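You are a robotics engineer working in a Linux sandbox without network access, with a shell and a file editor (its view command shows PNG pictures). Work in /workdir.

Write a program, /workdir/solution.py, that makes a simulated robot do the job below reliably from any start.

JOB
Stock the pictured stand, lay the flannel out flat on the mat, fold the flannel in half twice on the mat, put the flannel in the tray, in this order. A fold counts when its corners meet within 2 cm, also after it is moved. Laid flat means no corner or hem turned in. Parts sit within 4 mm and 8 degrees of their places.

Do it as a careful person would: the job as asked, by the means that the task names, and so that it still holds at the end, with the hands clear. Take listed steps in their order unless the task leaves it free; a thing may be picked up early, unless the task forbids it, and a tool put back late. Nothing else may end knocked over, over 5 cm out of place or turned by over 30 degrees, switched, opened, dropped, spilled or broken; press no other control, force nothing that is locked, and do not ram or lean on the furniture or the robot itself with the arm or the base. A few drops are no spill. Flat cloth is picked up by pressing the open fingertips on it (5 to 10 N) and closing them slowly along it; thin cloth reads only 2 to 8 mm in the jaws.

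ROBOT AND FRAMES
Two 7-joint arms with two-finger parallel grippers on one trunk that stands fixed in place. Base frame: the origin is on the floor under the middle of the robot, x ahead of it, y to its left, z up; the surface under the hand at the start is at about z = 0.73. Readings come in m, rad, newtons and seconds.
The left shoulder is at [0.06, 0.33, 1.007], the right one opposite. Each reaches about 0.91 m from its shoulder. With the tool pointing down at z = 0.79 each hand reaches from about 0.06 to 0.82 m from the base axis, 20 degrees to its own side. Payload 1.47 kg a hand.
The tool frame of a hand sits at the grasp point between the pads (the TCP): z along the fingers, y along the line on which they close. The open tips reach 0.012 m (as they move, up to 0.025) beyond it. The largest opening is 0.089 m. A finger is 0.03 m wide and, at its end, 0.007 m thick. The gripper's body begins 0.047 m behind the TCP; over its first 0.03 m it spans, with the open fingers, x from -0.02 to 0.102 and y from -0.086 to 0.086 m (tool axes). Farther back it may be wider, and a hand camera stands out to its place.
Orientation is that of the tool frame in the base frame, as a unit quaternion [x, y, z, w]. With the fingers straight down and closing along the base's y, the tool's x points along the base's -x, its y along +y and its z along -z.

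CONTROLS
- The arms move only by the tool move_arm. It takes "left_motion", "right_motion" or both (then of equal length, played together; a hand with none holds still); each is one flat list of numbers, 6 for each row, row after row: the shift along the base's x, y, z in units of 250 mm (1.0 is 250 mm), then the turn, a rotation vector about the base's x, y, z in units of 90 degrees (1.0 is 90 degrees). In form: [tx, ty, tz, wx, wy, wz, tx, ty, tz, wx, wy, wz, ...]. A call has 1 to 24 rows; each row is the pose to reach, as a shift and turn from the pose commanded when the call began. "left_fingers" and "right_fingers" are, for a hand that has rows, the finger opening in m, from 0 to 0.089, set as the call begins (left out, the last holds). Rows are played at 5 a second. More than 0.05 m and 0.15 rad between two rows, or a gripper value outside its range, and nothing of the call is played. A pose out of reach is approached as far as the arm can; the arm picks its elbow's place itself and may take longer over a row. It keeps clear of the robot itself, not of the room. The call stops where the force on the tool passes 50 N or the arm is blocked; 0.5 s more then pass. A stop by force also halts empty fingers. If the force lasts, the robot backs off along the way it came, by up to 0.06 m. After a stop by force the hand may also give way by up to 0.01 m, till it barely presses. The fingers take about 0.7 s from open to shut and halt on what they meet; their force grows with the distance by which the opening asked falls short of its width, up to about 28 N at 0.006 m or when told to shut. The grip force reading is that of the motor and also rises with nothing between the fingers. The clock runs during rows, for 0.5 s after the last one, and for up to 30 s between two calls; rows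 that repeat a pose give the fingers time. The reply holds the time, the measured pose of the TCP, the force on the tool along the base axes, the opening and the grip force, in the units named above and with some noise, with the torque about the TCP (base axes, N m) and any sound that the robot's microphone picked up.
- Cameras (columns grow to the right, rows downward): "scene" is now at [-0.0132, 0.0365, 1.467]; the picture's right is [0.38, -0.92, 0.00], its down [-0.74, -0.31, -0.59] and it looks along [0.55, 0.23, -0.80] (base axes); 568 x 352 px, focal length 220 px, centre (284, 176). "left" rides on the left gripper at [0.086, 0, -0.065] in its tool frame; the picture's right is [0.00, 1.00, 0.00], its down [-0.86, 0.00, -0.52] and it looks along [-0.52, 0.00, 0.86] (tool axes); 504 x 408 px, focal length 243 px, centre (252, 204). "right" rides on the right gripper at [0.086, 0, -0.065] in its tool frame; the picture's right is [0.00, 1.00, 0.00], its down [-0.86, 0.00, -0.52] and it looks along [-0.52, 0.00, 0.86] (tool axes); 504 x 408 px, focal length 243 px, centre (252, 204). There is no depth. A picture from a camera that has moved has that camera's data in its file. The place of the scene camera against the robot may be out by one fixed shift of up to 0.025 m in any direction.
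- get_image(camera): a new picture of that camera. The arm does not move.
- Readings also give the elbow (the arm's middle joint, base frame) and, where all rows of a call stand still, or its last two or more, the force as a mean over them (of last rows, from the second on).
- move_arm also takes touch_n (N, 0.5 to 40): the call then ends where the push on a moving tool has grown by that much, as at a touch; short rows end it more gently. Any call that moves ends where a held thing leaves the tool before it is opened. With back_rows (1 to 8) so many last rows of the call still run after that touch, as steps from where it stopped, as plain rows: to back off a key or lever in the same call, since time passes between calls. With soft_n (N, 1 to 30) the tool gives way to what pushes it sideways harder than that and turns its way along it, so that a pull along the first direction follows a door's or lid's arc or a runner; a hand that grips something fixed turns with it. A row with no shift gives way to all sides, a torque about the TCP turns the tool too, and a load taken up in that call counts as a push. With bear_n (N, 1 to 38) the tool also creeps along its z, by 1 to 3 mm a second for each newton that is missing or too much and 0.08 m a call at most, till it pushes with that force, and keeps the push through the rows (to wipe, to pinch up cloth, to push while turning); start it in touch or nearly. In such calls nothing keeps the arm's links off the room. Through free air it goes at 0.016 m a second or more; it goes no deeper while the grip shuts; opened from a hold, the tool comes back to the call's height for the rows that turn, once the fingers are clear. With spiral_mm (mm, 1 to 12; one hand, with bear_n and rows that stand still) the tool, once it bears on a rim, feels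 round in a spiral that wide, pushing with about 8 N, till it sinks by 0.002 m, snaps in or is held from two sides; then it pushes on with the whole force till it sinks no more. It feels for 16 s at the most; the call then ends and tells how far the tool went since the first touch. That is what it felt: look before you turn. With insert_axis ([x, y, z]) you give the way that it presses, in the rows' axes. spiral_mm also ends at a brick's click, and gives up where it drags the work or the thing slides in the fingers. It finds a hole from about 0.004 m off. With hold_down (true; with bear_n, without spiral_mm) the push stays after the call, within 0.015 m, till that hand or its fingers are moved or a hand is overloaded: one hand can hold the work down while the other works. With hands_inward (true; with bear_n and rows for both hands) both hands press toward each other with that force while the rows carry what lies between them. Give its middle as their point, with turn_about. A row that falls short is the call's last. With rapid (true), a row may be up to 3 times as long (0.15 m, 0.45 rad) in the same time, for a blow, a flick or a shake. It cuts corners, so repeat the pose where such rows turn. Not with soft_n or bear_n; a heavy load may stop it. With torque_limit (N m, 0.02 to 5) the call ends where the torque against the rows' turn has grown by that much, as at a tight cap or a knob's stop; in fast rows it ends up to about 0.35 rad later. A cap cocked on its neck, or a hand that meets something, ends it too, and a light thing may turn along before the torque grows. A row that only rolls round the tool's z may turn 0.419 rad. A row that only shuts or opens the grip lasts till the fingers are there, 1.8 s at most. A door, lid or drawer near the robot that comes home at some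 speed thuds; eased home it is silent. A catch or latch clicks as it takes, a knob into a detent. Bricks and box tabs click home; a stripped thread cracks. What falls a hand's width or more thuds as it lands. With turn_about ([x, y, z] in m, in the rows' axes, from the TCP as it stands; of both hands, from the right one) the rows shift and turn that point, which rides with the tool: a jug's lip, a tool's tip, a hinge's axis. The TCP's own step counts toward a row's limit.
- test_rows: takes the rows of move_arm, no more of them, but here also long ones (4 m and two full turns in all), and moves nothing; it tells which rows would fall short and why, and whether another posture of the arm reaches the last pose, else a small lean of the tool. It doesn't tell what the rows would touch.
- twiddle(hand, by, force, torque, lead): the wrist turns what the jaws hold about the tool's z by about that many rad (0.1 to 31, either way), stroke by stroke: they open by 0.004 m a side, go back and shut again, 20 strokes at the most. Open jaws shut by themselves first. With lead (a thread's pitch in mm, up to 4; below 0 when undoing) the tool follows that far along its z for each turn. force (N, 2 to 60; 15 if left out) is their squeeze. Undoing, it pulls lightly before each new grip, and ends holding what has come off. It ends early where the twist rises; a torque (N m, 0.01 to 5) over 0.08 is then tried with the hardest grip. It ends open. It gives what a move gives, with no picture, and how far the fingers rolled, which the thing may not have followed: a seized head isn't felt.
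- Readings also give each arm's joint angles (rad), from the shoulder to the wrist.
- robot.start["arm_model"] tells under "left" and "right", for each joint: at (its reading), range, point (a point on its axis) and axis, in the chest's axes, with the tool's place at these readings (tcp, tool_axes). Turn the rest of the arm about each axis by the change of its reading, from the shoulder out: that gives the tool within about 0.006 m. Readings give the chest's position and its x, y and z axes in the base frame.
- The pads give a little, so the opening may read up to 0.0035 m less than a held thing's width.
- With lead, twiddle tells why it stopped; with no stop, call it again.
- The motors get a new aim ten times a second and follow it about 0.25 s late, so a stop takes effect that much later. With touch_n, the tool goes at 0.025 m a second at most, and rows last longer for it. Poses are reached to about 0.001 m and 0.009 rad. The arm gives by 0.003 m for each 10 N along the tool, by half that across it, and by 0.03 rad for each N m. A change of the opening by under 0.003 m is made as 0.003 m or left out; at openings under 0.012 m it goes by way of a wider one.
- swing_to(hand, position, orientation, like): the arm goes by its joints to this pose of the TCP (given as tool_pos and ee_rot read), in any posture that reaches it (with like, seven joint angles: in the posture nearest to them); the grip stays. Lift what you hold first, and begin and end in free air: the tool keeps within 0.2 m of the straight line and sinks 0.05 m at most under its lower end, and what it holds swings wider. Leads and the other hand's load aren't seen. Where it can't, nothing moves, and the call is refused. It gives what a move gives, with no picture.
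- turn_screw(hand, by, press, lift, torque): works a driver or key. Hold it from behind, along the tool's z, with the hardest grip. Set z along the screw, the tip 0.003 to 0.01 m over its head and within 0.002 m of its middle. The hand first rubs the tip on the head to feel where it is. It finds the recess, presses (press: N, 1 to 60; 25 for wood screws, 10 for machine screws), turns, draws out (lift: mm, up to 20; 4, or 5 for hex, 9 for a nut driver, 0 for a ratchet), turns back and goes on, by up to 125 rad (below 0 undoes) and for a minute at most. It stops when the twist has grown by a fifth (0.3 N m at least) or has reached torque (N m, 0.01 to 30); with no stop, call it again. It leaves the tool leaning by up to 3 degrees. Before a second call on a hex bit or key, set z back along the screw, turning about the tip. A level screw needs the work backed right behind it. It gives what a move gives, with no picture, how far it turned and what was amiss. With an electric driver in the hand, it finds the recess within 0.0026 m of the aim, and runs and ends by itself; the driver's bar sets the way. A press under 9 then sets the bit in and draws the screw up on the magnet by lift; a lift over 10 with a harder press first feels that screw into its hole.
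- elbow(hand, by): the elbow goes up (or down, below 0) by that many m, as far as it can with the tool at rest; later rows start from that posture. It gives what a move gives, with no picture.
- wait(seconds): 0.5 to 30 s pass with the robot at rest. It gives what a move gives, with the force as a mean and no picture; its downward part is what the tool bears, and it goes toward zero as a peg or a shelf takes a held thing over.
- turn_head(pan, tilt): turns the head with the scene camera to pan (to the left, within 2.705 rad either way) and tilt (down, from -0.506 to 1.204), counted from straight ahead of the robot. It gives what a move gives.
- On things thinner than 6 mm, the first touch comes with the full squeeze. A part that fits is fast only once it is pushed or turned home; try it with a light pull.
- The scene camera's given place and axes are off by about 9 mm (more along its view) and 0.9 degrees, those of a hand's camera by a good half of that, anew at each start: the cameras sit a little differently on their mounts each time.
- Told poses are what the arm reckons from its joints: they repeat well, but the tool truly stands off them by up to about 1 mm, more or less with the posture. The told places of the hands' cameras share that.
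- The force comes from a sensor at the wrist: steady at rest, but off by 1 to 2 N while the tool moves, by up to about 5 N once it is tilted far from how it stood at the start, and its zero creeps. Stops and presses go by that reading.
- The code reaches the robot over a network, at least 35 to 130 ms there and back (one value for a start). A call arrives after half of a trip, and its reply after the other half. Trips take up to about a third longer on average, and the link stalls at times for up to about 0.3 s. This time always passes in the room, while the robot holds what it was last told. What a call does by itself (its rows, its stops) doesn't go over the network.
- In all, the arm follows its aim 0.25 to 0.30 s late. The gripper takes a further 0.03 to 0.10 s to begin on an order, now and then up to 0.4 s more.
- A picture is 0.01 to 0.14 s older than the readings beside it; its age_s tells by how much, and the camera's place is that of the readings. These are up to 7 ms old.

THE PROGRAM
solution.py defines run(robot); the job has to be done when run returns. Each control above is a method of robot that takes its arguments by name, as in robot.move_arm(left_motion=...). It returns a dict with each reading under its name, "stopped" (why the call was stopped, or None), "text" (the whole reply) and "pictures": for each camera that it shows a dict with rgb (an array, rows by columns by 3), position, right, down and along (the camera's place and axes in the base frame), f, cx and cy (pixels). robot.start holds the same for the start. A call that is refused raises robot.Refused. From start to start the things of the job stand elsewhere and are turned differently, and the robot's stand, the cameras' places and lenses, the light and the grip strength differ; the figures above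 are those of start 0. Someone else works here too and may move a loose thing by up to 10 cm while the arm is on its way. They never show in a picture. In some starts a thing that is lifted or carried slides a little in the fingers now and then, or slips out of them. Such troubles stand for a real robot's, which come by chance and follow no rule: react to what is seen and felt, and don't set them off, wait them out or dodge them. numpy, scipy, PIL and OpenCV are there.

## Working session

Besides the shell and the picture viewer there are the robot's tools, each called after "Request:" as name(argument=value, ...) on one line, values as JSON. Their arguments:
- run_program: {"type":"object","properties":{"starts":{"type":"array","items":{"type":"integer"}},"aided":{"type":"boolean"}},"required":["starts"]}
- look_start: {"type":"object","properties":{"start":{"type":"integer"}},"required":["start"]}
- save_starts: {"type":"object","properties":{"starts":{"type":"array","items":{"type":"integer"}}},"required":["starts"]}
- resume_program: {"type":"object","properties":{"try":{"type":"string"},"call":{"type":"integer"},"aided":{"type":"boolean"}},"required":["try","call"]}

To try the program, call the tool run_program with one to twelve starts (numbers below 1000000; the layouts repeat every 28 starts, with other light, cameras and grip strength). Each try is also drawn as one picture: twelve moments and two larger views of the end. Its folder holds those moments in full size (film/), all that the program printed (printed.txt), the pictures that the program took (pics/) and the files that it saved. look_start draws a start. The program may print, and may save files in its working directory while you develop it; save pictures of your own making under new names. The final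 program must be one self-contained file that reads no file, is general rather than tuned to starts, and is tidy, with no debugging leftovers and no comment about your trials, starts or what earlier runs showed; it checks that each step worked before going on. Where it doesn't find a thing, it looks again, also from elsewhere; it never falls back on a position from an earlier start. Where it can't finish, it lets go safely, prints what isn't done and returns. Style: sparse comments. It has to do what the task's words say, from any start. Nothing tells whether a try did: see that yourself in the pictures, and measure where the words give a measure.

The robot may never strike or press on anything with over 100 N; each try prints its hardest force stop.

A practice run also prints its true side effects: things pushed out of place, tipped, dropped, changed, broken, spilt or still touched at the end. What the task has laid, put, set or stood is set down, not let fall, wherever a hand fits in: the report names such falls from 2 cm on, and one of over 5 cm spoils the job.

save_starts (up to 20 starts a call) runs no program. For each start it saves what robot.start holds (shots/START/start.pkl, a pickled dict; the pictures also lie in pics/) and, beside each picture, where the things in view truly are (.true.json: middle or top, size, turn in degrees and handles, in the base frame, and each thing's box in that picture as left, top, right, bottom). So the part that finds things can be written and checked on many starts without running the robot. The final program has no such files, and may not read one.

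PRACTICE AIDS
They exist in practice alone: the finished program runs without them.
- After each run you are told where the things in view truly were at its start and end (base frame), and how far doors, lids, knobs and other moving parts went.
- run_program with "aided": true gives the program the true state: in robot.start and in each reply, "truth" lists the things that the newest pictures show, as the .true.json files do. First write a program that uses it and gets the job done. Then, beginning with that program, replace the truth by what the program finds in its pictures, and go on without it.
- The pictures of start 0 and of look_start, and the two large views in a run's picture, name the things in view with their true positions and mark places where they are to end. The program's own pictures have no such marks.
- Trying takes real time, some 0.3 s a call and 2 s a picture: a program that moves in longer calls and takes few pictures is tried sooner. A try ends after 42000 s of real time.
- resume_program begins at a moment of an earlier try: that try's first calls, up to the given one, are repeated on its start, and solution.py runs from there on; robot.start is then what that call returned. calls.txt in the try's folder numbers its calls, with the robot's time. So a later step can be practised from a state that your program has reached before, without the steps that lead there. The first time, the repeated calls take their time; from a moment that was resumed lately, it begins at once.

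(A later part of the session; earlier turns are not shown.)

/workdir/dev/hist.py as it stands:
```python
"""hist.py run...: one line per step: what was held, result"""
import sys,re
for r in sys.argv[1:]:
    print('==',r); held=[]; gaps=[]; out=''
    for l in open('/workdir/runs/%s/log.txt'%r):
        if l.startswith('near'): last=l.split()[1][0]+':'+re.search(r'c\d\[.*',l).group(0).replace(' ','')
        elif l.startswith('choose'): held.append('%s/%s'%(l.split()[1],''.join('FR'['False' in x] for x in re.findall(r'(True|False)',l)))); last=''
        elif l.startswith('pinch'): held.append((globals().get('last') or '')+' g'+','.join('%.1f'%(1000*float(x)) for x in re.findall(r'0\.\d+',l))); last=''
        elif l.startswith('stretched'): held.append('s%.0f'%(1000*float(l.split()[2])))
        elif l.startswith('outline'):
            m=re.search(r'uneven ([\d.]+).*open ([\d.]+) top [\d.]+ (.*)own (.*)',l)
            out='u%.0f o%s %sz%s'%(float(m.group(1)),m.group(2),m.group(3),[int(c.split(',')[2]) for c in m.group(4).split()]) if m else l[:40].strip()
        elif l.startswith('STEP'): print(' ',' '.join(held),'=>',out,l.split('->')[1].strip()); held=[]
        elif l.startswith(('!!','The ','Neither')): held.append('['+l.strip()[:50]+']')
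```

```bash
cd /workdir; python3 dev/hist.py $(ls runs | grep ^048) | cut -c1-250 | sed -E "s/\[!! [0-9]+ \['raise_elbow[^]]*\] \[[^]]*\]//g"
```

```text
== 048_start310
  [!! 152 ['release', 'set_down'] ['left hand out of ] [!! 154 ['travel', 'unwind'] ['left hand out of rea] 3.59/RF r:c0[13,8,3] g1.6 l:c3[1,-1,1] g0.0 l:c3[1,0,1] g0.0 l:c3[1,2,1] g2.9 s304 => u57 o0.83  z[1, 1, 11, 1] 0 t=509
  1.32/FF l:c2[-1,6,11] g2.9 r:c1[-1,15,1] g9.1 s305 => u14 o0.99  z[1, 1, 14, 1] 0 t=588
  2.66/FF r:c2[7,-4,14] g2.9 l:c3[-1,0,1] g2.9 s312 => u13 o0.98  z[3, 1, 2, 1] 0 t=663
  2.23/FF l:c0[0,0,3] g0.0 l:c0[0,0,1] g0.8 l:c0[3,1,8] g1.6 r:c1[1,2,1] g2.1 s319 => u271 o0.41  z[20, 17, 1, 1] 0 t=782
  3.72/FF  r:c2[5,67,1] g3.9 l:c0[-7,-77,22] g3.9 s319 => u145 o0.58  z[4, 1, 19, 13] 0 t=863
  3.57/FF  r:c2[7,8,19] g30.4 l:c1[-18,15,1] g2.9 s303 => u22 o0.94  z[6, 18, 3, 14] 0 t=931
  0.37/FF l:c0[-1,-2,6] g2.9 r:c3[-2,-9,14] g5.2 s310 => u7 o0.96  z[3, 1, 7, 1] 1 t=1011
    g2.1,2.9 => u177 o0.48 PAIRS 11 25 z[7, 20, 26, 3] 2 t=1061
== 048_start318
  6.39/ l:c1[-36,66,1] g3.6 => u211 o0.39  z[-14, 1, 1, 2] 0 t=341
  2.81/RF r:c1[-33,72,1] g2.8 l:c2[-6,55,1] g2.8 s205 => u114 o0.7  z[1, 15, 3, 1] 0 t=423
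  5.05/FF l:c2[65,-2,3] g12.0 r:c1[69,-8,14] g2.4 s233 => u91 o0.71  z[1, 12, 3, 1] 0 t=488
  5.13/ l:c3[-1,-1,1] g2.8 => u97 o0.76  z[1, 12, 3, 1] 0 t=525
  1.68/FF r:c0[0,1,1] g2.8 l:c3[-2,-1,1] g2.8 s316 => u7 o1.0  z[11, 14, 2, 12] 1 t=607
   g2.8,2.8 => u173 o0.51 PAIRS 14 21 z[12, 15, 1, 1] 2 t=662
   g3.2  g4.4 => u246 o0.27 ALL 29 z[1, 19, 2, 1] 3 t=724
    g4.0,4.4 => u247 o0.26 ALL 32 z[5, 24, 8, 6] 4 t=782
== 048_start319
  5.73/ => u271 o0.19  z[15, 1, 1, 5] 0 t=335
  5.66/ l:c0[14,5,15] g1.5 => u268 o0.2  z[7, 1, 1, 7] 0 t=369
  2.43/RF r:c0[2,0,7] g2.0 l:c3[-6,5,7] g4.0 s286 => u65 o0.82  z[10, 1, 1, 6] 0 t=440
  2.24/RF r:c0[6,0,10] g2.4 l:c3[-3,0,6] g2.9 s303 => u21 o0.95  z[5, 13, 1, 1] 0 t=509
  0.42/FF r:c0[0,-1,5] g2.0 l:c3[-1,-9,1] g2.9 s312 => u12 o0.97  z[7, 16, 1, 1] 1 t=573
   g2.9,2.4 => u172 o0.49 PAIRS 12 24 z[8, 18, 2, 6] 2 t=621
   g4.0  g4.0  g5.3 => u245 o0.27 ALL 38 z[1, 21, 3, 1] 0 t=702
  3.16/FF l:c3[-23,-145,1] g11.2 r:c3[-1,8,1] g3.3 s165 => u168 o0.51 PAIRS 10 16 z[1, 1, 8, 1] 0 t=780
  3.49/FF l:c0[0,-1,1] g2.9 r:c1[1,2,1] g2.9 s313 => u166 o0.52 PAIRS 21 27 z[6, 13, 1, 4] 0 t=851
  1.25/FF r:c1[-144,23,13] g2.4 l:c0[-148,5,6] g2.9 s318 => u156 o0.55 PAIRS 28 58 z[1, 1, 2, 1] 0 t=922
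  1.74/FF l:c3[-2,0,1] g2.4 r:c2[-1,2,2] g2.9 s314 => u10 o0.99  z[2, 1, 9, 12] 1 t=997
   g2.9,2.4 => u169 o0.5 PAIRS 7 15 z[1, 3, 8, 1] 2 t=1050
== 048_start320
  2.69/FF r:c0[2,11,10] g3.1 l:c3[-4,0,2] g3.1 s295 => u123 o0.61  z[20, 9, 1, 4] 0 t=379
  2.25/FF r:c1[1,-4,9] g1.9 l:c2[-34,-3,1] g2.8 s308 => u39 o0.9  z[1, 30, 5, 11] 0 t=461
  2.84/FF r:c0[2,2,1] g2.8 l:c3[0,-4,11] g2.8 s306 => u8 o1.0  z[12, 2, 1, 2] 1 t=538
    g2.8,0.0  g1.5 => u184 o0.5 PAIRS 8 20 z[17, 4, 1, 9] 2 t=607
    g4.0  g4.0  g5.9 => u247 o0.26 ALL 19 z[1, 15, 11, 1] 3 t=694
   g4.3,5.9 => u248 o0.26 ALL 16 z[5, 18, 17, 7] 4 t=760
== 048_start321
  [The stand is not fully stocked: the block was not ] 2.99/RF r:c0[13,-3,15] g1.6  l:c3[0,-2,1] g2.9 s318 => u14 o0.97  z[1, 5, 1, 1] 0 t=474
  0.64/FF  l:c2[1,1,1] g2.9 r:c1[0,0,5] g2.9 s316 => u2 o0.98  z[1, 9, 12, 12] 1 t=548
   g2.9,2.4 => u169 o0.5 PAIRS 6 14 z[2, 12, 1, 1] 2 t=599
   g3.5  g2.4  g4.0  g4.0 => u190 o0.44 PAIRS 20 21 z[4, 12, 1, 1] 0 t=703
  3.26/FF l:c2[5,-157,1] g12.8 r:c2[1,1,1] g1.9 s140 => u175 o0.53  z[1, 9, 4, 1] 0 t=776
  1.48/FF r:c1[7,2,9] g2.9  l:c0[-2,-1,1] g2.9 s319 => u28 o0.98  z[13, 17, 1, 1] 0 t=848
  1.31/FF l:c2[2,1,1] g2.9 r:c1[11,2,17] g2.4 s316 => u21 o1.0  z[1, 10, 13, 23] 0 t=922
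  1.11/FF r:c0[-2,1,1] g2.9 l:c1[4,1,10] g2.9 s318 => u14 o1.0  z[1, 1, 8, 28] 0 t=997
  0.86/FF l:c2[1,-1,8] g1.6 r:c1[1,-1,1] g1.6 s318 => u11 o0.98  z[1, 7, 10, 27] 1 t=1062
== 048_start324
  2.09/RF r:c0[0,5,1] g2.3 l:c3[-11,-3,1] g3.2 s296 => u70 o0.83  z[1, 11, 1, -11] 0 t=319
  1.16/FF l:c1[2,3,11] g2.7 r:c0[1,2,1] g2.7 s316 => u3 o1.0  z[10, 9, 1, 13] 1 t=387
   g2.7,2.7 => u171 o0.52 PAIRS 8 21 z[9, 1, 1, 15] 2 t=441
   g4.0  g4.4  g5.3 => u249 o0.26 ALL 22 z[1, 1, 2, 18] 3 t=522
   g4.8,6.3 => u248 o0.26 ALL 24 z[5, 7, 8, 22] 4 t=582
== 048_start325
  2.62/RF r:c0[-7,-13,6] g3.3  l:c3[0,-1,1] g2.7 s308 => u14 o0.96  z[11, 5, 1, 1] 0 t=369
  0.83/FF l:c2[1,0,1] g2.7 r:c1[0,1,5] g2.4 s313 => outline 1.022 uneven -1.3 [0.341  0.3449 1 t=440
    g2.1,2.1 => u180 o0.5 PAIRS 29 37 z[7, 1, 1, 1] 2 t=491
   g2.7  g3.3  g4.5 => u248 o0.26 ALL 31 z[10, 1, 4, 3] 3 t=576
   g6.9,3.6 => u246 o0.27 ALL 28 z[14, 5, 9, 8] 0 t=633
  4.94/FF l:c3[13,-154,8] g4.5  r:c2[1,-1,12] g3.9 s168 => u272 o0.19 ALL 65 z[21, 11, 9, 27] 0 t=715
  3.83/FF l:c3[-75,-87,27] g6.9 r:c2[-83,17,21] g3.9 => u240 o0.29  z[1, 1, 1, 1] 0 t=788
  5.80/FF l:c0[0,-1,1] g2.4 r:c1[-48,91,1] g3.3 s199 => u105 o0.68  z[17, 22, 4, 6] 0 t=856
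  1.52/FF r:c0[7,-5,17] g3.6 l:c3[2,0,5] g3.3 s286 => u18 o0.97  z[14, 1, 1, 1] 0 t=931
  0.65/FF r:c1[0,0,1] g2.7  l:c2[-1,4,1] g2.7 s315 => u8 o0.99  z[1, 14, 12, 8] 1 t=1010
   g2.7,1.2  g2.7 => u176 o0.52 PAIRS 18 37 z[1, 14, 1, 1] 0 t=1077
== 048_start327
== 048_start330
  2.94/FF r:c0[2,6,4] g2.0 l:c3[1,-1,1] g2.7 s319 => u17 o0.97  z[1, 20, 1, 1] 0 t=401
  3.52/FF r:c0[2,3,1] g2.7  l:c1[-2,20,20] g2.7 s297 => u8 o1.0  z[9, -5, 12, 14] 0 t=475
  0.25/FF l:c2[2,1,12] g2.7 r:c3[-1,-7,13] g2.7 s304 => u0 o0.99  z[1, 18, 9, 9] 1 t=546
    g3.2,2.7 => u167 o0.52 PAIRS 2 9 z[2, 1, 1, 9] 2 t=594
   g4.0  g4.0  g4.0  g4.5 => u249 o0.26 ALL 82 z[3, 2, 1, 1] 3 t=691
   g4.5,5.3 => u248 o0.26 ALL 14 z[8, 7, 7, 5] 4 t=748
== 048_start331
  [!! 111 ['travel', 'take'] ['left hand out of reach] 2.96/RF r:c0[11,6,15] g1.6 l:c3[-2,-1,1] g2.9 s317 => u11 o0.98  z[1, 10, 1, 1] 0 t=398
  0.50/FF l:c2[0,-1,1] g2.9 r:c1[1,0,9] g1.9 s316 => u10 o0.99  z[1, 1, 15, 5] 1 t=470
   g2.9,1.9 => u181 o0.51 PAIRS 12 15 z[3, 2, 1, 2] 2 t=518
   g2.4  g2.4  g2.4  g2.4 => u188 o0.46 PAIRS 32 44 z[1, 1, 1, 6] 0 t=621
  3.40/FF r:c2[0,1,1] g2.9 [!! 471 ['travel', 'hover'] ['stopped in row 6 (rig] => u190 o0.5 PAIRS 32 47 z[1, 1, 1, 6] 0 t=671
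  2.86/FF l:c3[42,-142,6] g3.2 r:c2[44,-142,1] g2.9 s319 => u175 o0.5 PAIRS 6 10 z[2, 5, 1, 1] 0 t=747
  1.51/FF l:c0[0,0,2] g2.9 r:c1[0,1,4] g2.4 s318 => u2 o0.98  z[10, 11, 1, 9] 1 t=818
    g2.9,2.9 => u167 o0.52 PAIRS 7 13 z[1, 13, 7, 1] 2 t=867
   g4.0  g6.7 => u248 o0.26 ALL 12 z[4, 1, 8, 4] 3 t=925
   g4.0,6.7 => u248 o0.26 ALL 9 z[7, 5, 14, 8] 4 t=986
== 048_start333
  5.33/ l:c3[0,2,7] g3.2 => u242 o0.28  z[10, 1, 1, 14] 0 t=308
  6.02/ l:c2[25,26,1] g5.1 => u194 o0.42  z[7, 1, 1, 14] 0 t=353
  5.37/ l:c3[1,4,14] g2.7 => u202 o0.46  z[10, 1, 1, 1] 0 t=384
  5.31/ l:c2[-9,32,1] g3.5 => u172 o0.51  z[8, 1, 1, 1] 0 t=428
  5.52/ l:c3[1,-1,1] g2.7 => u194 o0.5  z[7, 1, 1, 1] 0 t=464
  5.48/ l:c2[-8,23,1] g4.9 => u186 o0.52  z[12, 1, 1, 1] 0 t=502
  5.44/ l:c3[0,-1,1] g2.4 => u182 o0.51  z[12, 1, 1, 1] 0 t=534
  5.87/ l:c2[-24,19,1] g5.9 => u194 o0.52  z[13, 1, 1, 1] 0 t=575
  5.18/ l:c2[-10,28,1] g5.7 => u208 o0.52  z[11, 1, 1, 1] 0 t=620
  4.76/ l:c3[2,0,1] g2.7 => u190 o0.53  z[16, 1, 1, 1] 0 t=658
  5.40/ l:c2[-3,17,1] g5.7 => u194 o0.55  z[9, 1, 1, 3] 0 t=697
  5.58/ l:c3[1,-1,3] g2.7 => u186 o0.54  z[8, 1, 1, 1] 0 t=733
  5.99/ l:c2[-23,20,1] g5.1 => u204 o0.55  z[9, 1, 1, 2] 0 t=773
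  5.87/ l:c2[-10,28,1] g4.1 => u236 o0.55  z[11, 1, 1, 2] 0 t=816
  5.75/ l:c3[2,0,2] g2.7 => u191 o0.57  z[14, 1, 1, 1] 0 t=852
  5.61/ l:c2[-19,24,1] g4.3 => u231 o0.58  z[8, 1, 1, 1] 0 t=892
  5.71/ l:c3[1,0,1] g2.4 => u186 o0.57  z[14, 1, 1, 1] 0 t=925
  5.55/ l:c2[-23,21,1] g4.1 => u196 o0.58  z[10, 1, 1, 1] 0 t=973
  5.68/ l:c3[1,1,1] g2.7 => u170 o0.56  z[9, 1, 1, 1] 0 t=1010
  5.57/ l:c2[-21,23,1] g3.5 => u221 o0.55  z[7, 1, 1, 1] 0 t=1049
  5.80/ l:c2[-12,28,1] g4.1 => u169 o0.61  z[1, 1, 3, 1] 0 t=1091
== 048_start335
  2.43/FF r:c2[1,4,1] g3.1  l:c3[-63,25,1] g1.9 s180 => u152 o0.53  z[1, 5, 11, 1] 0 t=391
  2.56/FF l:c0[-1,-2,1] g2.8 r:c1[11,77,6] g2.5 s241 => u87 o0.75  z[8, 1, 21, 2] 0 t=464
  1.55/FF r:c0[6,1,8] g2.8 l:c3[-3,-1,2] g2.8 s318 => u7 o0.98  z[1, 1, 11, 1] 1 t=534
    g2.5,2.8 => u170 o0.52 PAIRS 10 18 z[3, 5, 6, 3] 2 t=583
   g3.1  g4.0  g4.0  g4.3 => u243 o0.28 ALL 56 z[1, 8, 6, 1] 0 t=689
  3.94/FF l:c3[-22,-137,1] g2.5 r:c3[6,1,1] g8.4 s165 => u224 o0.33 PAIRS 21 22 z[7, 19, 22, 21] 0 t=761
  2.75/RF  r:c0[0,-4,7] g3.1 l:c3[33,-13,21] g3.1 s310 => u217 o0.35 PAIRS 15 54 z[4, 19, 36, 19] 0 t=848
  4.45/RF r:c0[6,-3,4] g3.1 l:c2[-135,99,35] g3.1 s245 => u213 o0.36 PAIRS 25 40 z[9, 1, 6, 1] 0 t=922
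  3.01/RF r:c0[1,3,9] g2.8 l:c1[-19,7,1] g2.8 s285 => u22 o0.94  z[4, 23, 27, 2] 0 t=994
  0.65/FF  l:c2[0,5,27] g2.8 r:c3[0,-1,2] g2.8 s317 => u17 o0.97  z[2, 1, 3, 14] 0 t=1070
```

```bash
cd /workdir; ls; wc -l src/*.py; cat src/50_cloth.py
```

```text
dev
pics
runs
shots
solution.py
src
start0
view
   286 src/10_core.py
   127 src/20_view.py
   340 src/25_shape.py
   131 src/28_bench.py
   436 src/30_stand.py
   123 src/40_outline.py
   121 src/45_room.py
   544 src/50_cloth.py
    22 src/90_main.py
  2130 total

# ---------------------------------------------------------------- handling the flannel

# depth: how far in from a hem or crease the cloth is held. overlap: how far in from its side. gap, gathered: the openings
# between which the pressed fingers gather a ridge. drift: how far the hand moves inward meanwhile, so that the outer finger
# sweeps an edge up. tilt: sets both fingertips down. press: the push. rise: how far the hand lifts off before it shuts.
# top: the cloth's height.
Bite = namedtuple("Bite", "depth overlap gap gathered drift tilt press rise top")
HEM = Bite(0.034, 0.012, 0.044, 0.012, 0.016, 0.02, 6, 0, 0.002)
SHEET = Bite(0.018, 0.012, 0.036, 0.012, 0, 0, 6, 0, 0.002)
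CREASE = Bite(0.018, 0.012, 0.052, 0.026, 0, 0, 8, 0.0075, 0.004)
LAYERS = Bite(0.018, 0.017, 0.04, 0.028, 0, 0, 6, 0.009, 0.004)
PACKET = Bite(0.036, 0.012, 0.048, 0.012, 0.018, 0.04, 7, 0, 0.007)
LEANS = sorted(grid(np.linspace(-0.7, 0.7, 15), np.linspace(-0.4, 0.4, 9)), key=lambda lean: lean ** 2 @ [1, 3])
Stop = namedtuple("Stop", "place height yaw")
Spot = namedtuple("Spot", "middle way run_up")


class Pinch(namedtuple("Pinch", "hand mark offset yaw inward bite cost")):
    """A pinch beside a mark, which is a point of the flannel's outline."""

    @staticmethod
    def across(hand, mark, along, inward, bite, flip, inset=0.0):
        offset = inward * (bite.depth - bite.gap / 2) * (bite.drift > 0) + along * (bite.overlap + inset)
        yaw = wrap(angle_of(along) + flip, azimuth(hand, mark + offset) - PI)
        return Pinch(hand, mark, offset, yaw, inward, bite, 1.0 * (flip != 0) + 20 * inset)

    @property
    def held(self):
        return self.mark + self.offset + self.inward * self.bite.drift

    def with_bite(self, **changes):
        return self._replace(bite=self.bite._replace(**changes))

    def pose(self, z):
        return Pose.by_point(vec(self.mark + self.offset, z), self.yaw, self.inward * self.bite.tilt)


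def abreast(middle, facing, span):
    """The places of the two hands side by side."""
    return {hand: middle + side * span / 2 * left_of(heading(facing)) for hand, side in zip(HANDS, (1, -1))}


def trailing(length, run_up, floor=0.0):
    """How far short of their last place, and how high, the hands pass as they lay down cloth that hangs by length.
    The lower hem touches down at a glancing angle, so that it is dragged out straight and not turned under."""
    return [(length + run_up, length + 0.04), (length + run_up, length + 0.006), (length - 0.025, length - 0.019),
            (0.03, floor + 0.035), (0.012, floor + 0.016), (0, floor + 0.008)]


class Hands:
    """Pinches, carries and lets go of cloth."""

    def __init__(self, bench):
        self.bench, self.rig = bench, bench.rig
        self.holding, self.missed = {}, []

    # ---- planning

    def lack(self, hand, pose, gap):
        """By how much reach and room fall short at a pose, in m."""
        elbow_room = norm((pose.point([0, 0, -0.25]) - SHOULDER[hand])[:2]) - 0.225
        slacks = [reach_slack(hand, pose) - 0.012, elbow_room, 0.08 * (wrist_slack(hand, pose) - 0.28),
                  3 * self.bench.hand_room(pose, gap, 0, floor=TABLE - 0.005)]
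        return -sum(min(0, slack) for slack in slacks)

    def strain(self, pinch):
        """How awkward a pinch is; one like a pinch that has missed counts as more so."""
        lack = self.lack(pinch.hand, pinch.pose(self.bench.support(pinch.held) + 0.005), pinch.bite.gap)
        misses = sum(norm(pinch.held - other.held) < 0.03 and abs(wrap(pinch.yaw - other.yaw, 0, PI)) < 0.3 for other in self.missed)
        return pinch.cost + 0.6 * misses + (np.inf if lack > 0.008 else 100 * lack)

    def posture(self, hand, stop, way):
        """The most upright pose for a stop, leaning along the way rather than aside, with its cost."""
        best = (np.inf, None)
        for ahead, aside in LEANS:
            cost = ahead ** 2 + 3 * aside ** 2
            if cost > best[0]:
                break
            height = TABLE + stop.height + 0.017 * (abs(ahead) + abs(aside))
            pose = Pose.by_point(vec(stop.place, height), stop.yaw, ahead * way + aside * left_of(way))
            best = min(best, (cost + 200 * self.lack(hand, pose, 0.028), pose), key=lambda option: option[0])
        crossed = max(0, -stop.place[1] * np.sign(SHOULDER[hand][1]) - 0.3)
        return best[0] + 8 * crossed, best[1]

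    def routes(self, stops, way):
        """The hands' poses for their stops, and how awkward they are at the worst."""
        postures = {hand: [self.posture(hand, stop, way) for stop in stops[hand]] for hand in stops}
        routes = {hand: [pose for _, pose in postures[hand]] for hand in stops}
        crowding = max(max(0, 0.012 - apart(a, b)) for a, b in zip(*routes.values())) if len(routes) > 1 else 0
        return routes, sum(max(cost for cost, _ in postures[hand]) for hand in stops) + 1000 * crowding

    def best_pair(self, options, stops_of, way, limit):
        """The easiest pair of pinches, of each hand's options, with which the stops can be reached; with its cost."""
        rated = [[(self.strain(pinch), pinch) for pinch in options[hand]] for hand in HANDS]
        best = (limit, None)
        for (first, left), (second, right) in sorted(itertools.product(*rated), key=lambda pair: pair[0][0] + pair[1][0])[:12]:
            if first + second >= best[0]:
                break
            pair = {"left": left, "right": right}
            best = min(best, (first + second + self.routes(stops_of(pair), way)[1], pair), key=lambda option: option[0])
        return best

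    # ---- handling

    def holds(self):
        """Whether each hand that had cloth still has it."""
        kept = {hand: pinch for hand, pinch in self.holding.items() if self.rig.gap(hand) > 0.0007}
        whole, self.holding = len(kept) == len(self.holding), kept
        return whole

    def tips(self, hand):
        return self.rig.pose(hand).point([0, 0, tip_reach(0)])

    def hover(self, pinch):
        arrived = self.bench.travel(pinch.hand, pinch.pose(self.bench.support(pinch.held) + 0.06), fingers=pinch.bite.gap)
        if arrived:
            self.rig.raise_elbow(pinch.hand)
        else:
            self.missed.append(pinch)
        return arrived

    def press(self, pinches):
        """Sets the open fingertips on the cloth. Returns whether they bear on it."""
        rig, force = self.rig, max(pinch.bite.press for pinch in pinches)
        rig.move({pinch.hand: [pinch.pose(self.bench.support(pinch.held) + pinch.bite.top + 0.003)] for pinch in pinches}, step=0.012, rest=1)
        return self.bear([pinch.hand for pinch in pinches], force)

    def bear(self, hands, force):
        return any(self.rig.stay(hands, 7, bear_n=force) and all(self.rig.force(hand)[2] > 0.4 * force for hand in hands) for _ in range(3))

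    def tilt_down(self, pinch):
        """Tilts a hand that presses on a heap of cloth till its outer finger touches the ground beside it."""
        rig, hand, gap = self.rig, pinch.hand, pinch.bite.gap
        for _ in range(2):
            ends = rig.pose(hand).point(grid([0], (-gap / 2 - 0.003, gap / 2 + 0.003), [tip_reach(gap)]))
            aloft = ends[:, 2].min() - self.bench.support(pinch.held)
            dbg("  aloft", hand, round(aloft * 1000, 1))
            if aloft > 0.001:
                pinch = pinch.with_bite(tilt=pinch.bite.tilt + min(0.15, (aloft + 0.0005) / (gap + 0.006)))
                rig.go(hand, pinch.pose(self.tips(hand)[2]), rest=1)
                self.bear([hand], pinch.bite.press)
            else:
                break

    def close(self, pinches, bearing):
        """Closes the pressed fingers step by step and lifts a little. Returns whether each hand has caught cloth."""
        rig, bite, hands = self.rig, pinches[0].bite, [pinch.hand for pinch in pinches]
        steps = max(1, round((bite.gap - bite.gathered) / 0.008))
        for opening in np.linspace(bite.gap, bite.gathered, steps + 1)[1:]:
            if bearing:
                rig.move({pinch.hand: [rig.aim[pinch.hand].moved(vec(pinch.inward * bite.drift / steps, 0))] for pinch in pinches},
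                         fingers=opening, bear_n=bite.press)
                bearing = not rig.now["stopped"]
        if bearing:
            if bite.rise:
                rig.move({hand: [rig.aim[hand].moved(bite.rise * UP)] for hand in hands}, rest=1)
            rig.stay(hands, 1, fingers=0)
            dbg("  shut", [rig.gap(hand) for hand in hands])
            dbg_look(self, "shut", hands)
        rig.move({pinch.hand: [Pose.by_point(self.tips(pinch.hand) + 0.02 * UP, pinch.yaw)] for pinch in pinches}, step=0.008, rest=1)
        dbg("pinch", bearing, hands, [rig.gap(hand) for hand in hands])
        empty = [pinch for pinch in pinches if not bearing or rig.gap(pinch.hand) < 0.0015]
        self.holding.update((pinch.hand, pinch) for pinch in pinches if bearing and rig.gap(pinch.hand) >= 0.0015)
        self.missed += empty
        if empty:
            rig.stay([pinch.hand for pinch in empty], 3, fingers=bite.gap)
        return not empty

    def take_tip(self, pinch):
        """Goes over a tip of the flannel, follows it if it has shifted and pinches it. Returns whether the hand holds it."""
        for _ in range(4):
            if self.strain(pinch) == np.inf or not self.hover(pinch):
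                break
            into = unit(pinch.held - pinch.mark)
            near = Outline(self.rig.look(pinch.hand), pinch.mark, 0.24, self.bench.support(pinch.held) - TABLE + pinch.bite.top)
            tip = near.tip_near(pinch.mark, into)
            dbg("near", pinch.hand, None if tip is None else (tip - pinch.mark) * 1000, corner_truth(pinch.mark if tip is None else tip))
            if tip is not None and self.strain(pinch._replace(mark=tip)) < np.inf:
                pinch = pinch._replace(mark=tip)
            if near.covers(pinch.mark + pinch.offset):
                bearing = self.press([pinch])
                if bearing and pinch.bite.drift and not near.covers(pinch.mark + pinch.offset - pinch.inward * pinch.bite.gap / 2):
                    self.tilt_down(pinch)
                if self.close([pinch], bearing):
                    return True
                pinch = pinch._replace(offset=pinch.offset + 0.007 * into)
            elif near.found:
                pinch = pinch._replace(mark=near.outermost(pinch.mark, -into))
            else:
                break
        self.missed.append(pinch)
        return False

    def take_sheet(self, pinches):
        """Pinches with the hovering hands at once; one that comes up empty tries again with a wider bite."""
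        for wider in (0, 0.008, 0.02):
            pinches = [pinch for pinch in pinches if pinch.hand not in self.holding]
            trying = [pinch.with_bite(gap=pinch.bite.gap + wider) for pinch in pinches]
            if wider:
                self.rig.stay([pinch.hand for pinch in trying], 2, fingers=trying[0].bite.gap)
            if self.close(trying, self.press(trying)):
                return True
        return False

    def take_layers(self, crease, hems):
        """Pinches two layers at their open hems. Lifting their crease first raises one arch in both."""
        rig = self.rig
        lowest = 0.036 if rig.gap(crease.hand) > 0.003 else 0.044
        for higher, gap in ((0, hems.bite.gap), (0.01, 0.036), (0.02, 0.034)):
            rig.move({crease.hand: [Pose.by_point(vec(crease.held, TABLE + lowest + higher), crease.yaw)]}, step=0.008, rest=2)
            rig.stay(hems.hand, 1, fingers=gap)
            pinch = hems.with_bite(gap=gap)
            if self.close([pinch], self.press([pinch])) and 0.0041 < rig.gap(hems.hand) < 0.0075:
                return self.holds()
            self.undo(pinch)
        return False

    def undo(self, pinch):
        """Lets go of a ridge and spreads it again under the opening fingers."""
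        rig, hand, bite = self.rig, pinch.hand, pinch.bite
        self.holding.pop(hand, None)
        rig.go(hand, pinch.pose(TABLE + bite.top + 0.006), step=0.008, rest=1)
        rig.stay(hand, 2, fingers=bite.gathered)
        if self.press([pinch]):
            for opening in np.linspace(bite.gathered, bite.gap + 0.006, 3)[1:]:
                rig.stay(hand, 1, fingers=opening, bear_n=bite.press)
        rig.go(hand, pinch.pose(TABLE + 0.035), step=0.008, rest=1)
        dbg_look(self, "undone", [hand])

    def take_both(self, pair, outline):
        """Pinches with both hands, if the flannel still lies as outlined. Returns whether both hold it."""
        self.bench.park("left")
        if not (self.hover(pair["right"]) and self.hover(pair["left"]) and outline.unmoved([self.rig.look(hand) for hand in HANDS])):
            return False
        if pair["right"].bite.rise:
            return self.take_sheet([pair["left"]]) and self.take_layers(pair["left"], pair["right"])
        return self.take_sheet(pair.values())

    def carry(self, stops, way, step, rest=0, **options):
        """Takes the held cloth through stops. Returns whether all went well."""
        done = self.rig.move(self.routes(stops, way)[0], step=step, rest=rest, **options)
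        if not done and self.rig.bumped():
            self.bench.bumps += 1
        return self.holds() and (done or "touch_n" in options)

    def release(self, way, sweep=0.0):
        """Opens the hands and lifts them; with a sweep, the rear fingers first stroke the pinched hem flat."""
        rig, hands = self.rig, sorted(self.holding)
        ends = {hand: Stop(self.tips(hand)[:2], self.tips(hand)[2] - TABLE, rig.aim[hand].yaw) for hand in hands}
        middle = np.mean([end.place for end in ends.values()], 0)
        rig.stay(hands, 2, fingers=0.028)
        self.holding = {}
        strokes = [([(0.005, 0), (0.5 * sweep, -0.004), (sweep, -0.004)], 0.006)] if sweep else []
        for path, step in strokes + [([(sweep + 0.004, 0.012), (sweep + 0.012, 0.05)], 0.014)]:
            self.carry({hand: [Stop(end.place + way * ahead + 0.16 * min(ahead, sweep) * unit(end.place - middle), end.height + up, end.yaw)
                               for ahead, up in path] for hand, end in ends.items()}, way, step, rest=1)

    def let_go(self):
        """Sets down whatever cloth the hands still hold; what hangs from them is trailed over the mat toward the robot."""
        self.holds()
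        for hand in set(HANDS) - set(self.holding):
            if self.holding:
                self.rig.go(hand, self.rig.aim[hand].moved(0.03 * UP), fingers=0.03)
                self.bench.park(hand)
        if self.holding:
            pinches, mat = dict(self.holding), self.bench[MAT].p
< truncated lines 288-333 >
...0.1)):
            middle = bench[MAT].p + [x, y, 0]
            points, line = (turned(toward + turn).apply(part) + middle for part in (rim, touchdown))
            rooms = vec(bench[MAT].inset(points).min() + 0.006, -bench[TRAY].inset(points).max() - 0.02, 0.003 - bench[BOARD].inset(points).max(),
                        bench[STAND].distance(points).min(), bench[LEAFLET].distance(points).min() - 0.04)
            short = max(0, bench[TRAY].inset(line).max() + 0.005, bench[LEAFLET].inset(line).max() + 0.005)
            handiness = 2 * np.abs(middle[:2] - self.HANDY).sum() + 0.5 * abs(turn) + 10 * max(0, middle[1] - 0.3)
            options.append((np.exp(-rooms / 0.012).sum() + handiness + 6 * short, Spot(middle[:2], heading(toward + turn), max(0.03, run_up - short))))
        return min(options, key=lambda option: option[0])[1]

    # ---- laying it out flat

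    @staticmethod
    def pinches(hand, tip, side):
        """Ways of pinching a tip: a flat one across the hem that leaves it on that side, a rolled one across its point."""
        rolled = 1 - rises(tip.angle, 0.9, 1.3)
        for twist, flip in grid((0, 0.4, -0.4, 0.8, 1.2), (0, PI)):
            along = heading(angle_of(tip.ways[side]) + side * (rolled * tip.angle / 2 + twist))
            flat = Pinch.across(hand, tip.p, along, side * left_of(along), HEM, flip)
            share = max(rolled, rises(twist, 0.2, 0.8))
            offset = (1 - share) * flat.offset + share * 0.022 * unit(tip.ways[1] + tip.ways[-1])
            yield flat._replace(offset=offset, cost=0.1 * (flip != 0) + 1.2 * abs(twist)).with_bite(drift=HEM.drift * (share < 0.5))

    @staticmethod
    def laying(pair, spot, span):
        """The stops that trail the hanging flannel onto the mat, from its far side toward the robot."""
        facing, length = angle_of(-spot.way), SIDE - HEM.depth
        turn = wrap(facing + PI / 2 - angle_of(pair["left"].mark - pair["right"].mark))
        path = [(length - 0.07, length + 0.04)] + trailing(length, spot.run_up)
        return {hand: [Stop(abreast(spot.middle - (short + SIDE / 2 - length) * spot.way, facing, span)[hand], up,
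                            wrap(facing + PI / 2, pinch.yaw + turn, PI)) for short, up in path] for hand, pinch in pair.items()}

    def lifting(self, pair, spot, span):
        """The stops that lift the held hem from where the hands are and turn it across the spot."""
        tips, stops = {hand: self.tips(hand)[:2] for hand in HANDS}, {hand: [] for hand in HANDS}
        across, middle = tips["left"] - tips["right"], (tips["left"] + tips["right"]) / 2
        top = {hand: laying[0] for hand, laying in self.laying(pair, spot, span).items()}
        goal, turn = (top["left"].place + top["right"].place) / 2, wrap(angle_of(spot.way) - PI / 2 - angle_of(across))
        for share, rise in ((0, 0.2), (0.15, 0.45), (0.4, 0.7), (0.7, 0.9), (1, 1)):
            places = abreast(middle + share * (goal - middle), angle_of(-spot.way) - (1 - share) * turn, span + (1 - rise) * (norm(across) - span))
            for hand in HANDS:
                stops[hand].append(Stop(places[hand], top[hand].height * rise, pair[hand].yaw + share * (top[hand].yaw - pair[hand].yaw)))
        return stops

    def choose(self, outline, spot):
        """The best pinches at the two ends of a hem, in the order in which to make them; None if no hem can be taken."""
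        def stops_of(pair):
            return {hand: stops[2::4] for hand, stops in self.laying(pair, spot, SIDE - 2 * HEM.overlap).items()}

        def just_laid(*tips):
            return all(any(norm(tip.p - end) < 0.045 for end in self.laid_edge) for tip in tips)

        # Taking the edge just laid again only helps a flannel that is nearly open.
        again = np.interp(outline.area / SIDE ** 2, (0.84, 0.88, 0.94, 0.98), (3, -1, -1, 0)) + 1.5 * self.repeats
        hems = sorted(((cost + again * just_laid(a, b), a, b) for cost, a, b in outline.hems()), key=lambda hem: hem[0])
        best = (hems[0][0] + 4 if hems else 0, None, False)
        for (cost, a, b), (first, second) in itertools.product(hems, (HANDS, HANDS[::-1])):
            turn = abs(wrap(angle_of(spot.way) - PI / 2 - angle_of(a.p - b.p if first == "left" else b.p - a.p)))
            cost += 0.3 * turn
            if cost < best[0] and turn < 1.9:
                options = {first: list(self.pinches(first, a, 1)), second: list(self.pinches(second, b, -1))}
                strain, pair = self.best_pair(options, stops_of, -spot.way, best[0] - cost)
                if pair:
                    best = (cost + strain, [pair[first], pair[second]][::1 if a.angle < b.angle else -1], just_laid(a, b))
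        dbg("choose %.2f" % best[0], best[1] and [(p.hand, p.mark, round(p.yaw, 2), p.bite.drift > 0, corner_truth(p.mark)) for p in best[1]])
        self.repeats = (self.repeats + 1) * best[2]
        return best[1]

    def take_hem(self, first, second):
        """Pinches one tip, draws it aside if the other hand needs the room, and pinches the other."""
        self.bench.park(second.hand)
        if not self.take_tip(first):
            return False
        away = unit(first.mark - second.mark)
        for shift in np.arange(0, 0.13, 0.02):
            stop = Stop(self.holding[first.hand].held + away * shift, 0.02 + 0.012 * (shift > 0), first.yaw)
            pose = self.posture(first.hand, stop, away)[1]
            if min(apart(pose, second.pose(TABLE + up)) for up in (0, 0.06)) > 0.025:
                break
        if shift > 0 and not self.carry({first.hand: [stop]}, away, 0.02, rest=1):
            return False
        return self.take_tip(second) and len(self.holding) == 2

    def lay(self, pair, spot):
        """Lifts the held hem, draws it taut and lays the flannel on the spot."""
        way, widest = -spot.way, SIDE - 2 * HEM.overlap + 0.008
        span = min(norm(self.tips("left") - self.tips("right")), widest - 0.015)
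        while span < 0.25 and self.routes(self.lifting(pair, spot, span), way)[1] > 2:
            span += 0.02
        if not self.carry(self.lifting(pair, spot, span), way, 0.035, rest=2):
            return
        if not self.carry({hand: stops[:1] for hand, stops in self.laying(pair, spot, widest).items()}, way, 0.003, touch_n=4):
            return
        dbg("stretched", span, norm(self.tips("left") - self.tips("right")), self.rig.gap("left"), self.rig.gap("right"))
        laying = self.laying(pair, spot, norm(self.tips("left") - self.tips("right")) - 0.005)
        if not self.carry({hand: stops[:3] for hand, stops in laying.items()}, way, 0.025, rest=3):
            return
        dbg_look(self, "hang")
        if self.carry({hand: stops[3:] for hand, stops in laying.items()}, way, 0.026, rest=2):
            self.place, self.laid_edge, self.missed = spot.middle, [self.tips(hand)[:2] + 0.02 * spot.way for hand in HANDS], []
            self.release(spot.way, HEM.depth + 0.026)

    def draw(self, outline):
        """Draws a tip of the flannel out, and toward the place where both hands reach well."""
        shift, mat, options = (self.HANDY + self.bench[MAT].p[:2]) / 2 - outline.middle, self.bench[MAT].p[:2], []
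        for tip, hand, side in itertools.product(outline.tips, HANDS, (1, -1)):
            outward = unit(tip.p - outline.middle)
            goal = np.clip(tip.p + shift + 0.05 * outward, mat - 0.17, mat + 0.17)
            for pinch in self.pinches(hand, tip, side):
                stop = Stop(goal, 0.03, wrap(pinch.yaw, azimuth(hand, goal) - PI))
                if abs(stop.yaw - pinch.yaw) < 1:
                    options.append((self.strain(pinch) + tip.angle - 15 * outward @ (goal - tip.p), pinch, stop))
        options = [(cost + self.posture(pinch.hand, stop, pinch.inward)[0], pinch, stop)
                   for cost, pinch, stop in sorted(options, key=lambda option: option[0])[:12] if cost < np.inf]
        if not options:
            raise Trouble("the flannel lies where no hand can pinch it")
        _, pinch, stop = min(options, key=lambda option: option[0])
        dbg("draw", pinch.hand, pinch.mark, stop.place, corner_truth(pinch.mark))
        self.bench.park(other_hand(pinch.hand))
        if self.take_tip(pinch) and self.carry({pinch.hand: [stop]}, pinch.inward, 0.015, rest=1):
            self.place = (outline.middle + stop.place) / 2

    def spread(self, outline):
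        """One step toward a flat flannel: a hem is taken and laid afresh or, if none can be, a tip is drawn out."""
        spot = self.spot(PI, SIDE, SIDE, 0.08)
        dbg("spot", spot.middle - self.bench[MAT].p[:2], spot)
        self.passes += 1
        pinches = self.choose(outline, spot)
        if pinches is None:
            self.draw(outline)
        elif self.take_hem(*pinches):
            self.lay({pinch.hand: pinch for pinch in pinches}, spot)

    def is_flat(self, outline):
        return outline.unevenness() < 0.009 + 0.0007 * min(self.passes, 10) and self.bench[MAT].inset(outline.corners).min() > -0.012

    # ---- folding and stowing

    def moving(self, pair, spot):
        """The stops that lift the flannel by a crease till it hangs, and trail it down on a spot."""
        left, right = (pair[hand].held for hand in HANDS)
        turn, length = wrap(angle_of(spot.way) + PI / 2 - angle_of(left - right), 0, PI), SIDE / 2 - SHEET.depth
        aside = left_of(spot.way) * (sum(pinch.offset for pinch in pair.values()) @ turned(-turn).apply(vec(left_of(spot.way), 0))[:2]) / 2
        end = spot.middle + spot.way * (length - SIDE / 4) + aside
        floor = self.bench.support(spot.middle) - TABLE + pair["left"].bite.top / 2
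        path = [((left + right) / 2, length + 0.04, 0)]
        path += [(end - spot.way * short, up, turn) for short, up in trailing(length, spot.run_up, floor)]
        span = norm(left - right) * (1.01 if pair["right"].bite.rise else 0.99)
        return {hand: [Stop(abreast(place, angle_of(left - right) - PI / 2 + twist, span)[hand], up, pinch.yaw + twist)
                       for place, up, twist in path] for hand, pinch in pair.items()}

    def take_up(self, outline, marks, bites, spot):
        """Lifts the flannel by the line between two marks and brings it to where it starts to trail. Returns whether it did."""
        along = unit(marks[1] - marks[0])
        options = {hand: [Pinch.across(hand, mark, side * along, left_of(along), bite, flip, inset)
                          for flip, inset in grid((0, PI), (0, 0.017, 0.034, 0.05) if bite is SHEET else [0])]
                   for hand, mark, bite, side in zip(HANDS, marks, bites, (1, -1))}
        cost, pair = self.best_pair(options, lambda pair: self.moving(pair, spot), spot.way, 12)
        dbg("plan", round(cost, 2), spot, pair and [(p.mark, round(p.yaw, 2)) for p in pair.values()])
        if not (pair and self.take_both(pair, outline)):
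            return False
        self.place = spot.middle
        return self.carry({hand: stops[:2] for hand, stops in self.moving(pair, spot).items()}, spot.way, 0.022, rest=1)

    def lay_down(self, spot):
        dbg_look(self, "high")
        stops = self.moving(self.holding, spot)
        if (self.carry({hand: stops[hand][1:3] for hand in HANDS}, spot.way, 0.02, rest=2)
                and self.carry({hand: stops[hand][3:] for hand in HANDS}, spot.way, 0.024, rest=1)):
            dbg_look(self, "down")
            self.place, self.laid_edge = spot.middle, [self.tips(hand)[:2] + 0.02 * spot.way for hand in HANDS]
            self.release(spot.way)

    def fold(self, outline, ends, bites, spot):
        """Folds the flannel along the line between two ends: its halves hang together and are laid down as one.
        The half that lands below takes the outer way round the bend, so it is left a little longer."""
        marks = np.array([outline.nearest(*ends), outline.nearest(*ends[::-1])]) - 0.002 * spot.way
        if self.take_up(outline, marks, bites, spot):
            self.lay_down(spot)

    def first_fold(self, outline):
        """Leaves a strip with its crease on the left."""
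        near_left, near_right, far_right, far_left = outline.corners
        self.fold(outline, [(far_left + far_right) / 2, (near_left + near_right) / 2], (SHEET, SHEET), self.spot(PI / 2, SIDE / 2, SIDE, 0.11))

    def second_fold(self, outline):
        """Leaves a packet with its new crease toward the robot."""
        near_left, near_right, far_right, far_left = outline.box
        self.fold(outline, [(near_left + far_left) / 2, (near_right + far_right) / 2], (CREASE, LAYERS), self.spot(PI, SIDE / 2, SIDE / 2, 0.11))

    def stow(self, outline):
        """Carries the packet by its second crease and draws it into the tray over the far rim."""
        def spot_in(tray):
            return Spot(tray.p[:2], -heading(tray_heading(tray)), 0.08)

        tray = Clearer(self.bench).find_tray()
        if self.take_up(outline, outline.box[:2], (PACKET, PACKET), spot_in(tray)):
            seen = find_level(TRAY, [self.rig.look(hand) for hand in HANDS], tray.p, np.arange(0, PI / 2, 0.04))
            dbg("tray from above", seen.score, against_truth(seen))
            if seen.score > 0.3 and 0.008 < norm(seen.p - tray.p) < 0.13:
                tray = self.bench.note(seen)
            self.lay_down(spot_in(tray))

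    def is_stowed(self, outline):
        tray = fit(self.bench[TRAY], [outline.view], (8, 6, 4, 3, 2), LEVEL)
        dbg("tray at last", tray.score, against_truth(tray), tray.inset(outline.points).min())
        return outline.is_folded(SIDE / 2, SIDE / 2) and tray.score > 0.3 and tray.inset(outline.points).min() > 0.003

    def run(self):
        """Does one step at a time and looks; a flannel that has come undone is laid out afresh."""
        steps = [(self.spread, self.is_flat, 0.42, HEM.top, "lay the flannel out flat"),
                 (self.first_fold, lambda outline: outline.is_folded(SIDE / 2, SIDE), 0.35, CREASE.top, "fold the flannel once"),
                 (self.second_fold, lambda outline: outline.is_folded(SIDE / 2, SIDE / 2), 0.28, PACKET.top, "fold the flannel again"),
                 (self.stow, self.is_stowed, 0.3, PACKET.top, "put the flannel in the tray")]
        self.bench.lowest = TABLE + 0.13
        Clearer(self.bench).run()
        done, stalls, outline = 0, 0, self.look()
        for _ in range(self.MOST_STEPS):
            step, _, height, top, name = steps[done]
            step(outline)
            self.let_go()
            outline = self.look(height, top)
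            if steps[done][1](outline):
                done, stalls = done + 1, 0
            elif done and stalls < 2 and (steps[done - 1][1](outline) or done == 1 and outline.unevenness() < 0.016):
                stalls += 1
            elif done:
                done = 0
            dbg("STEP", name, "->", done, "t=%.0f" % self.rig.now["t"])
            if done == len(steps):
                return
        raise Trouble("it could not " + steps[done][4])
```

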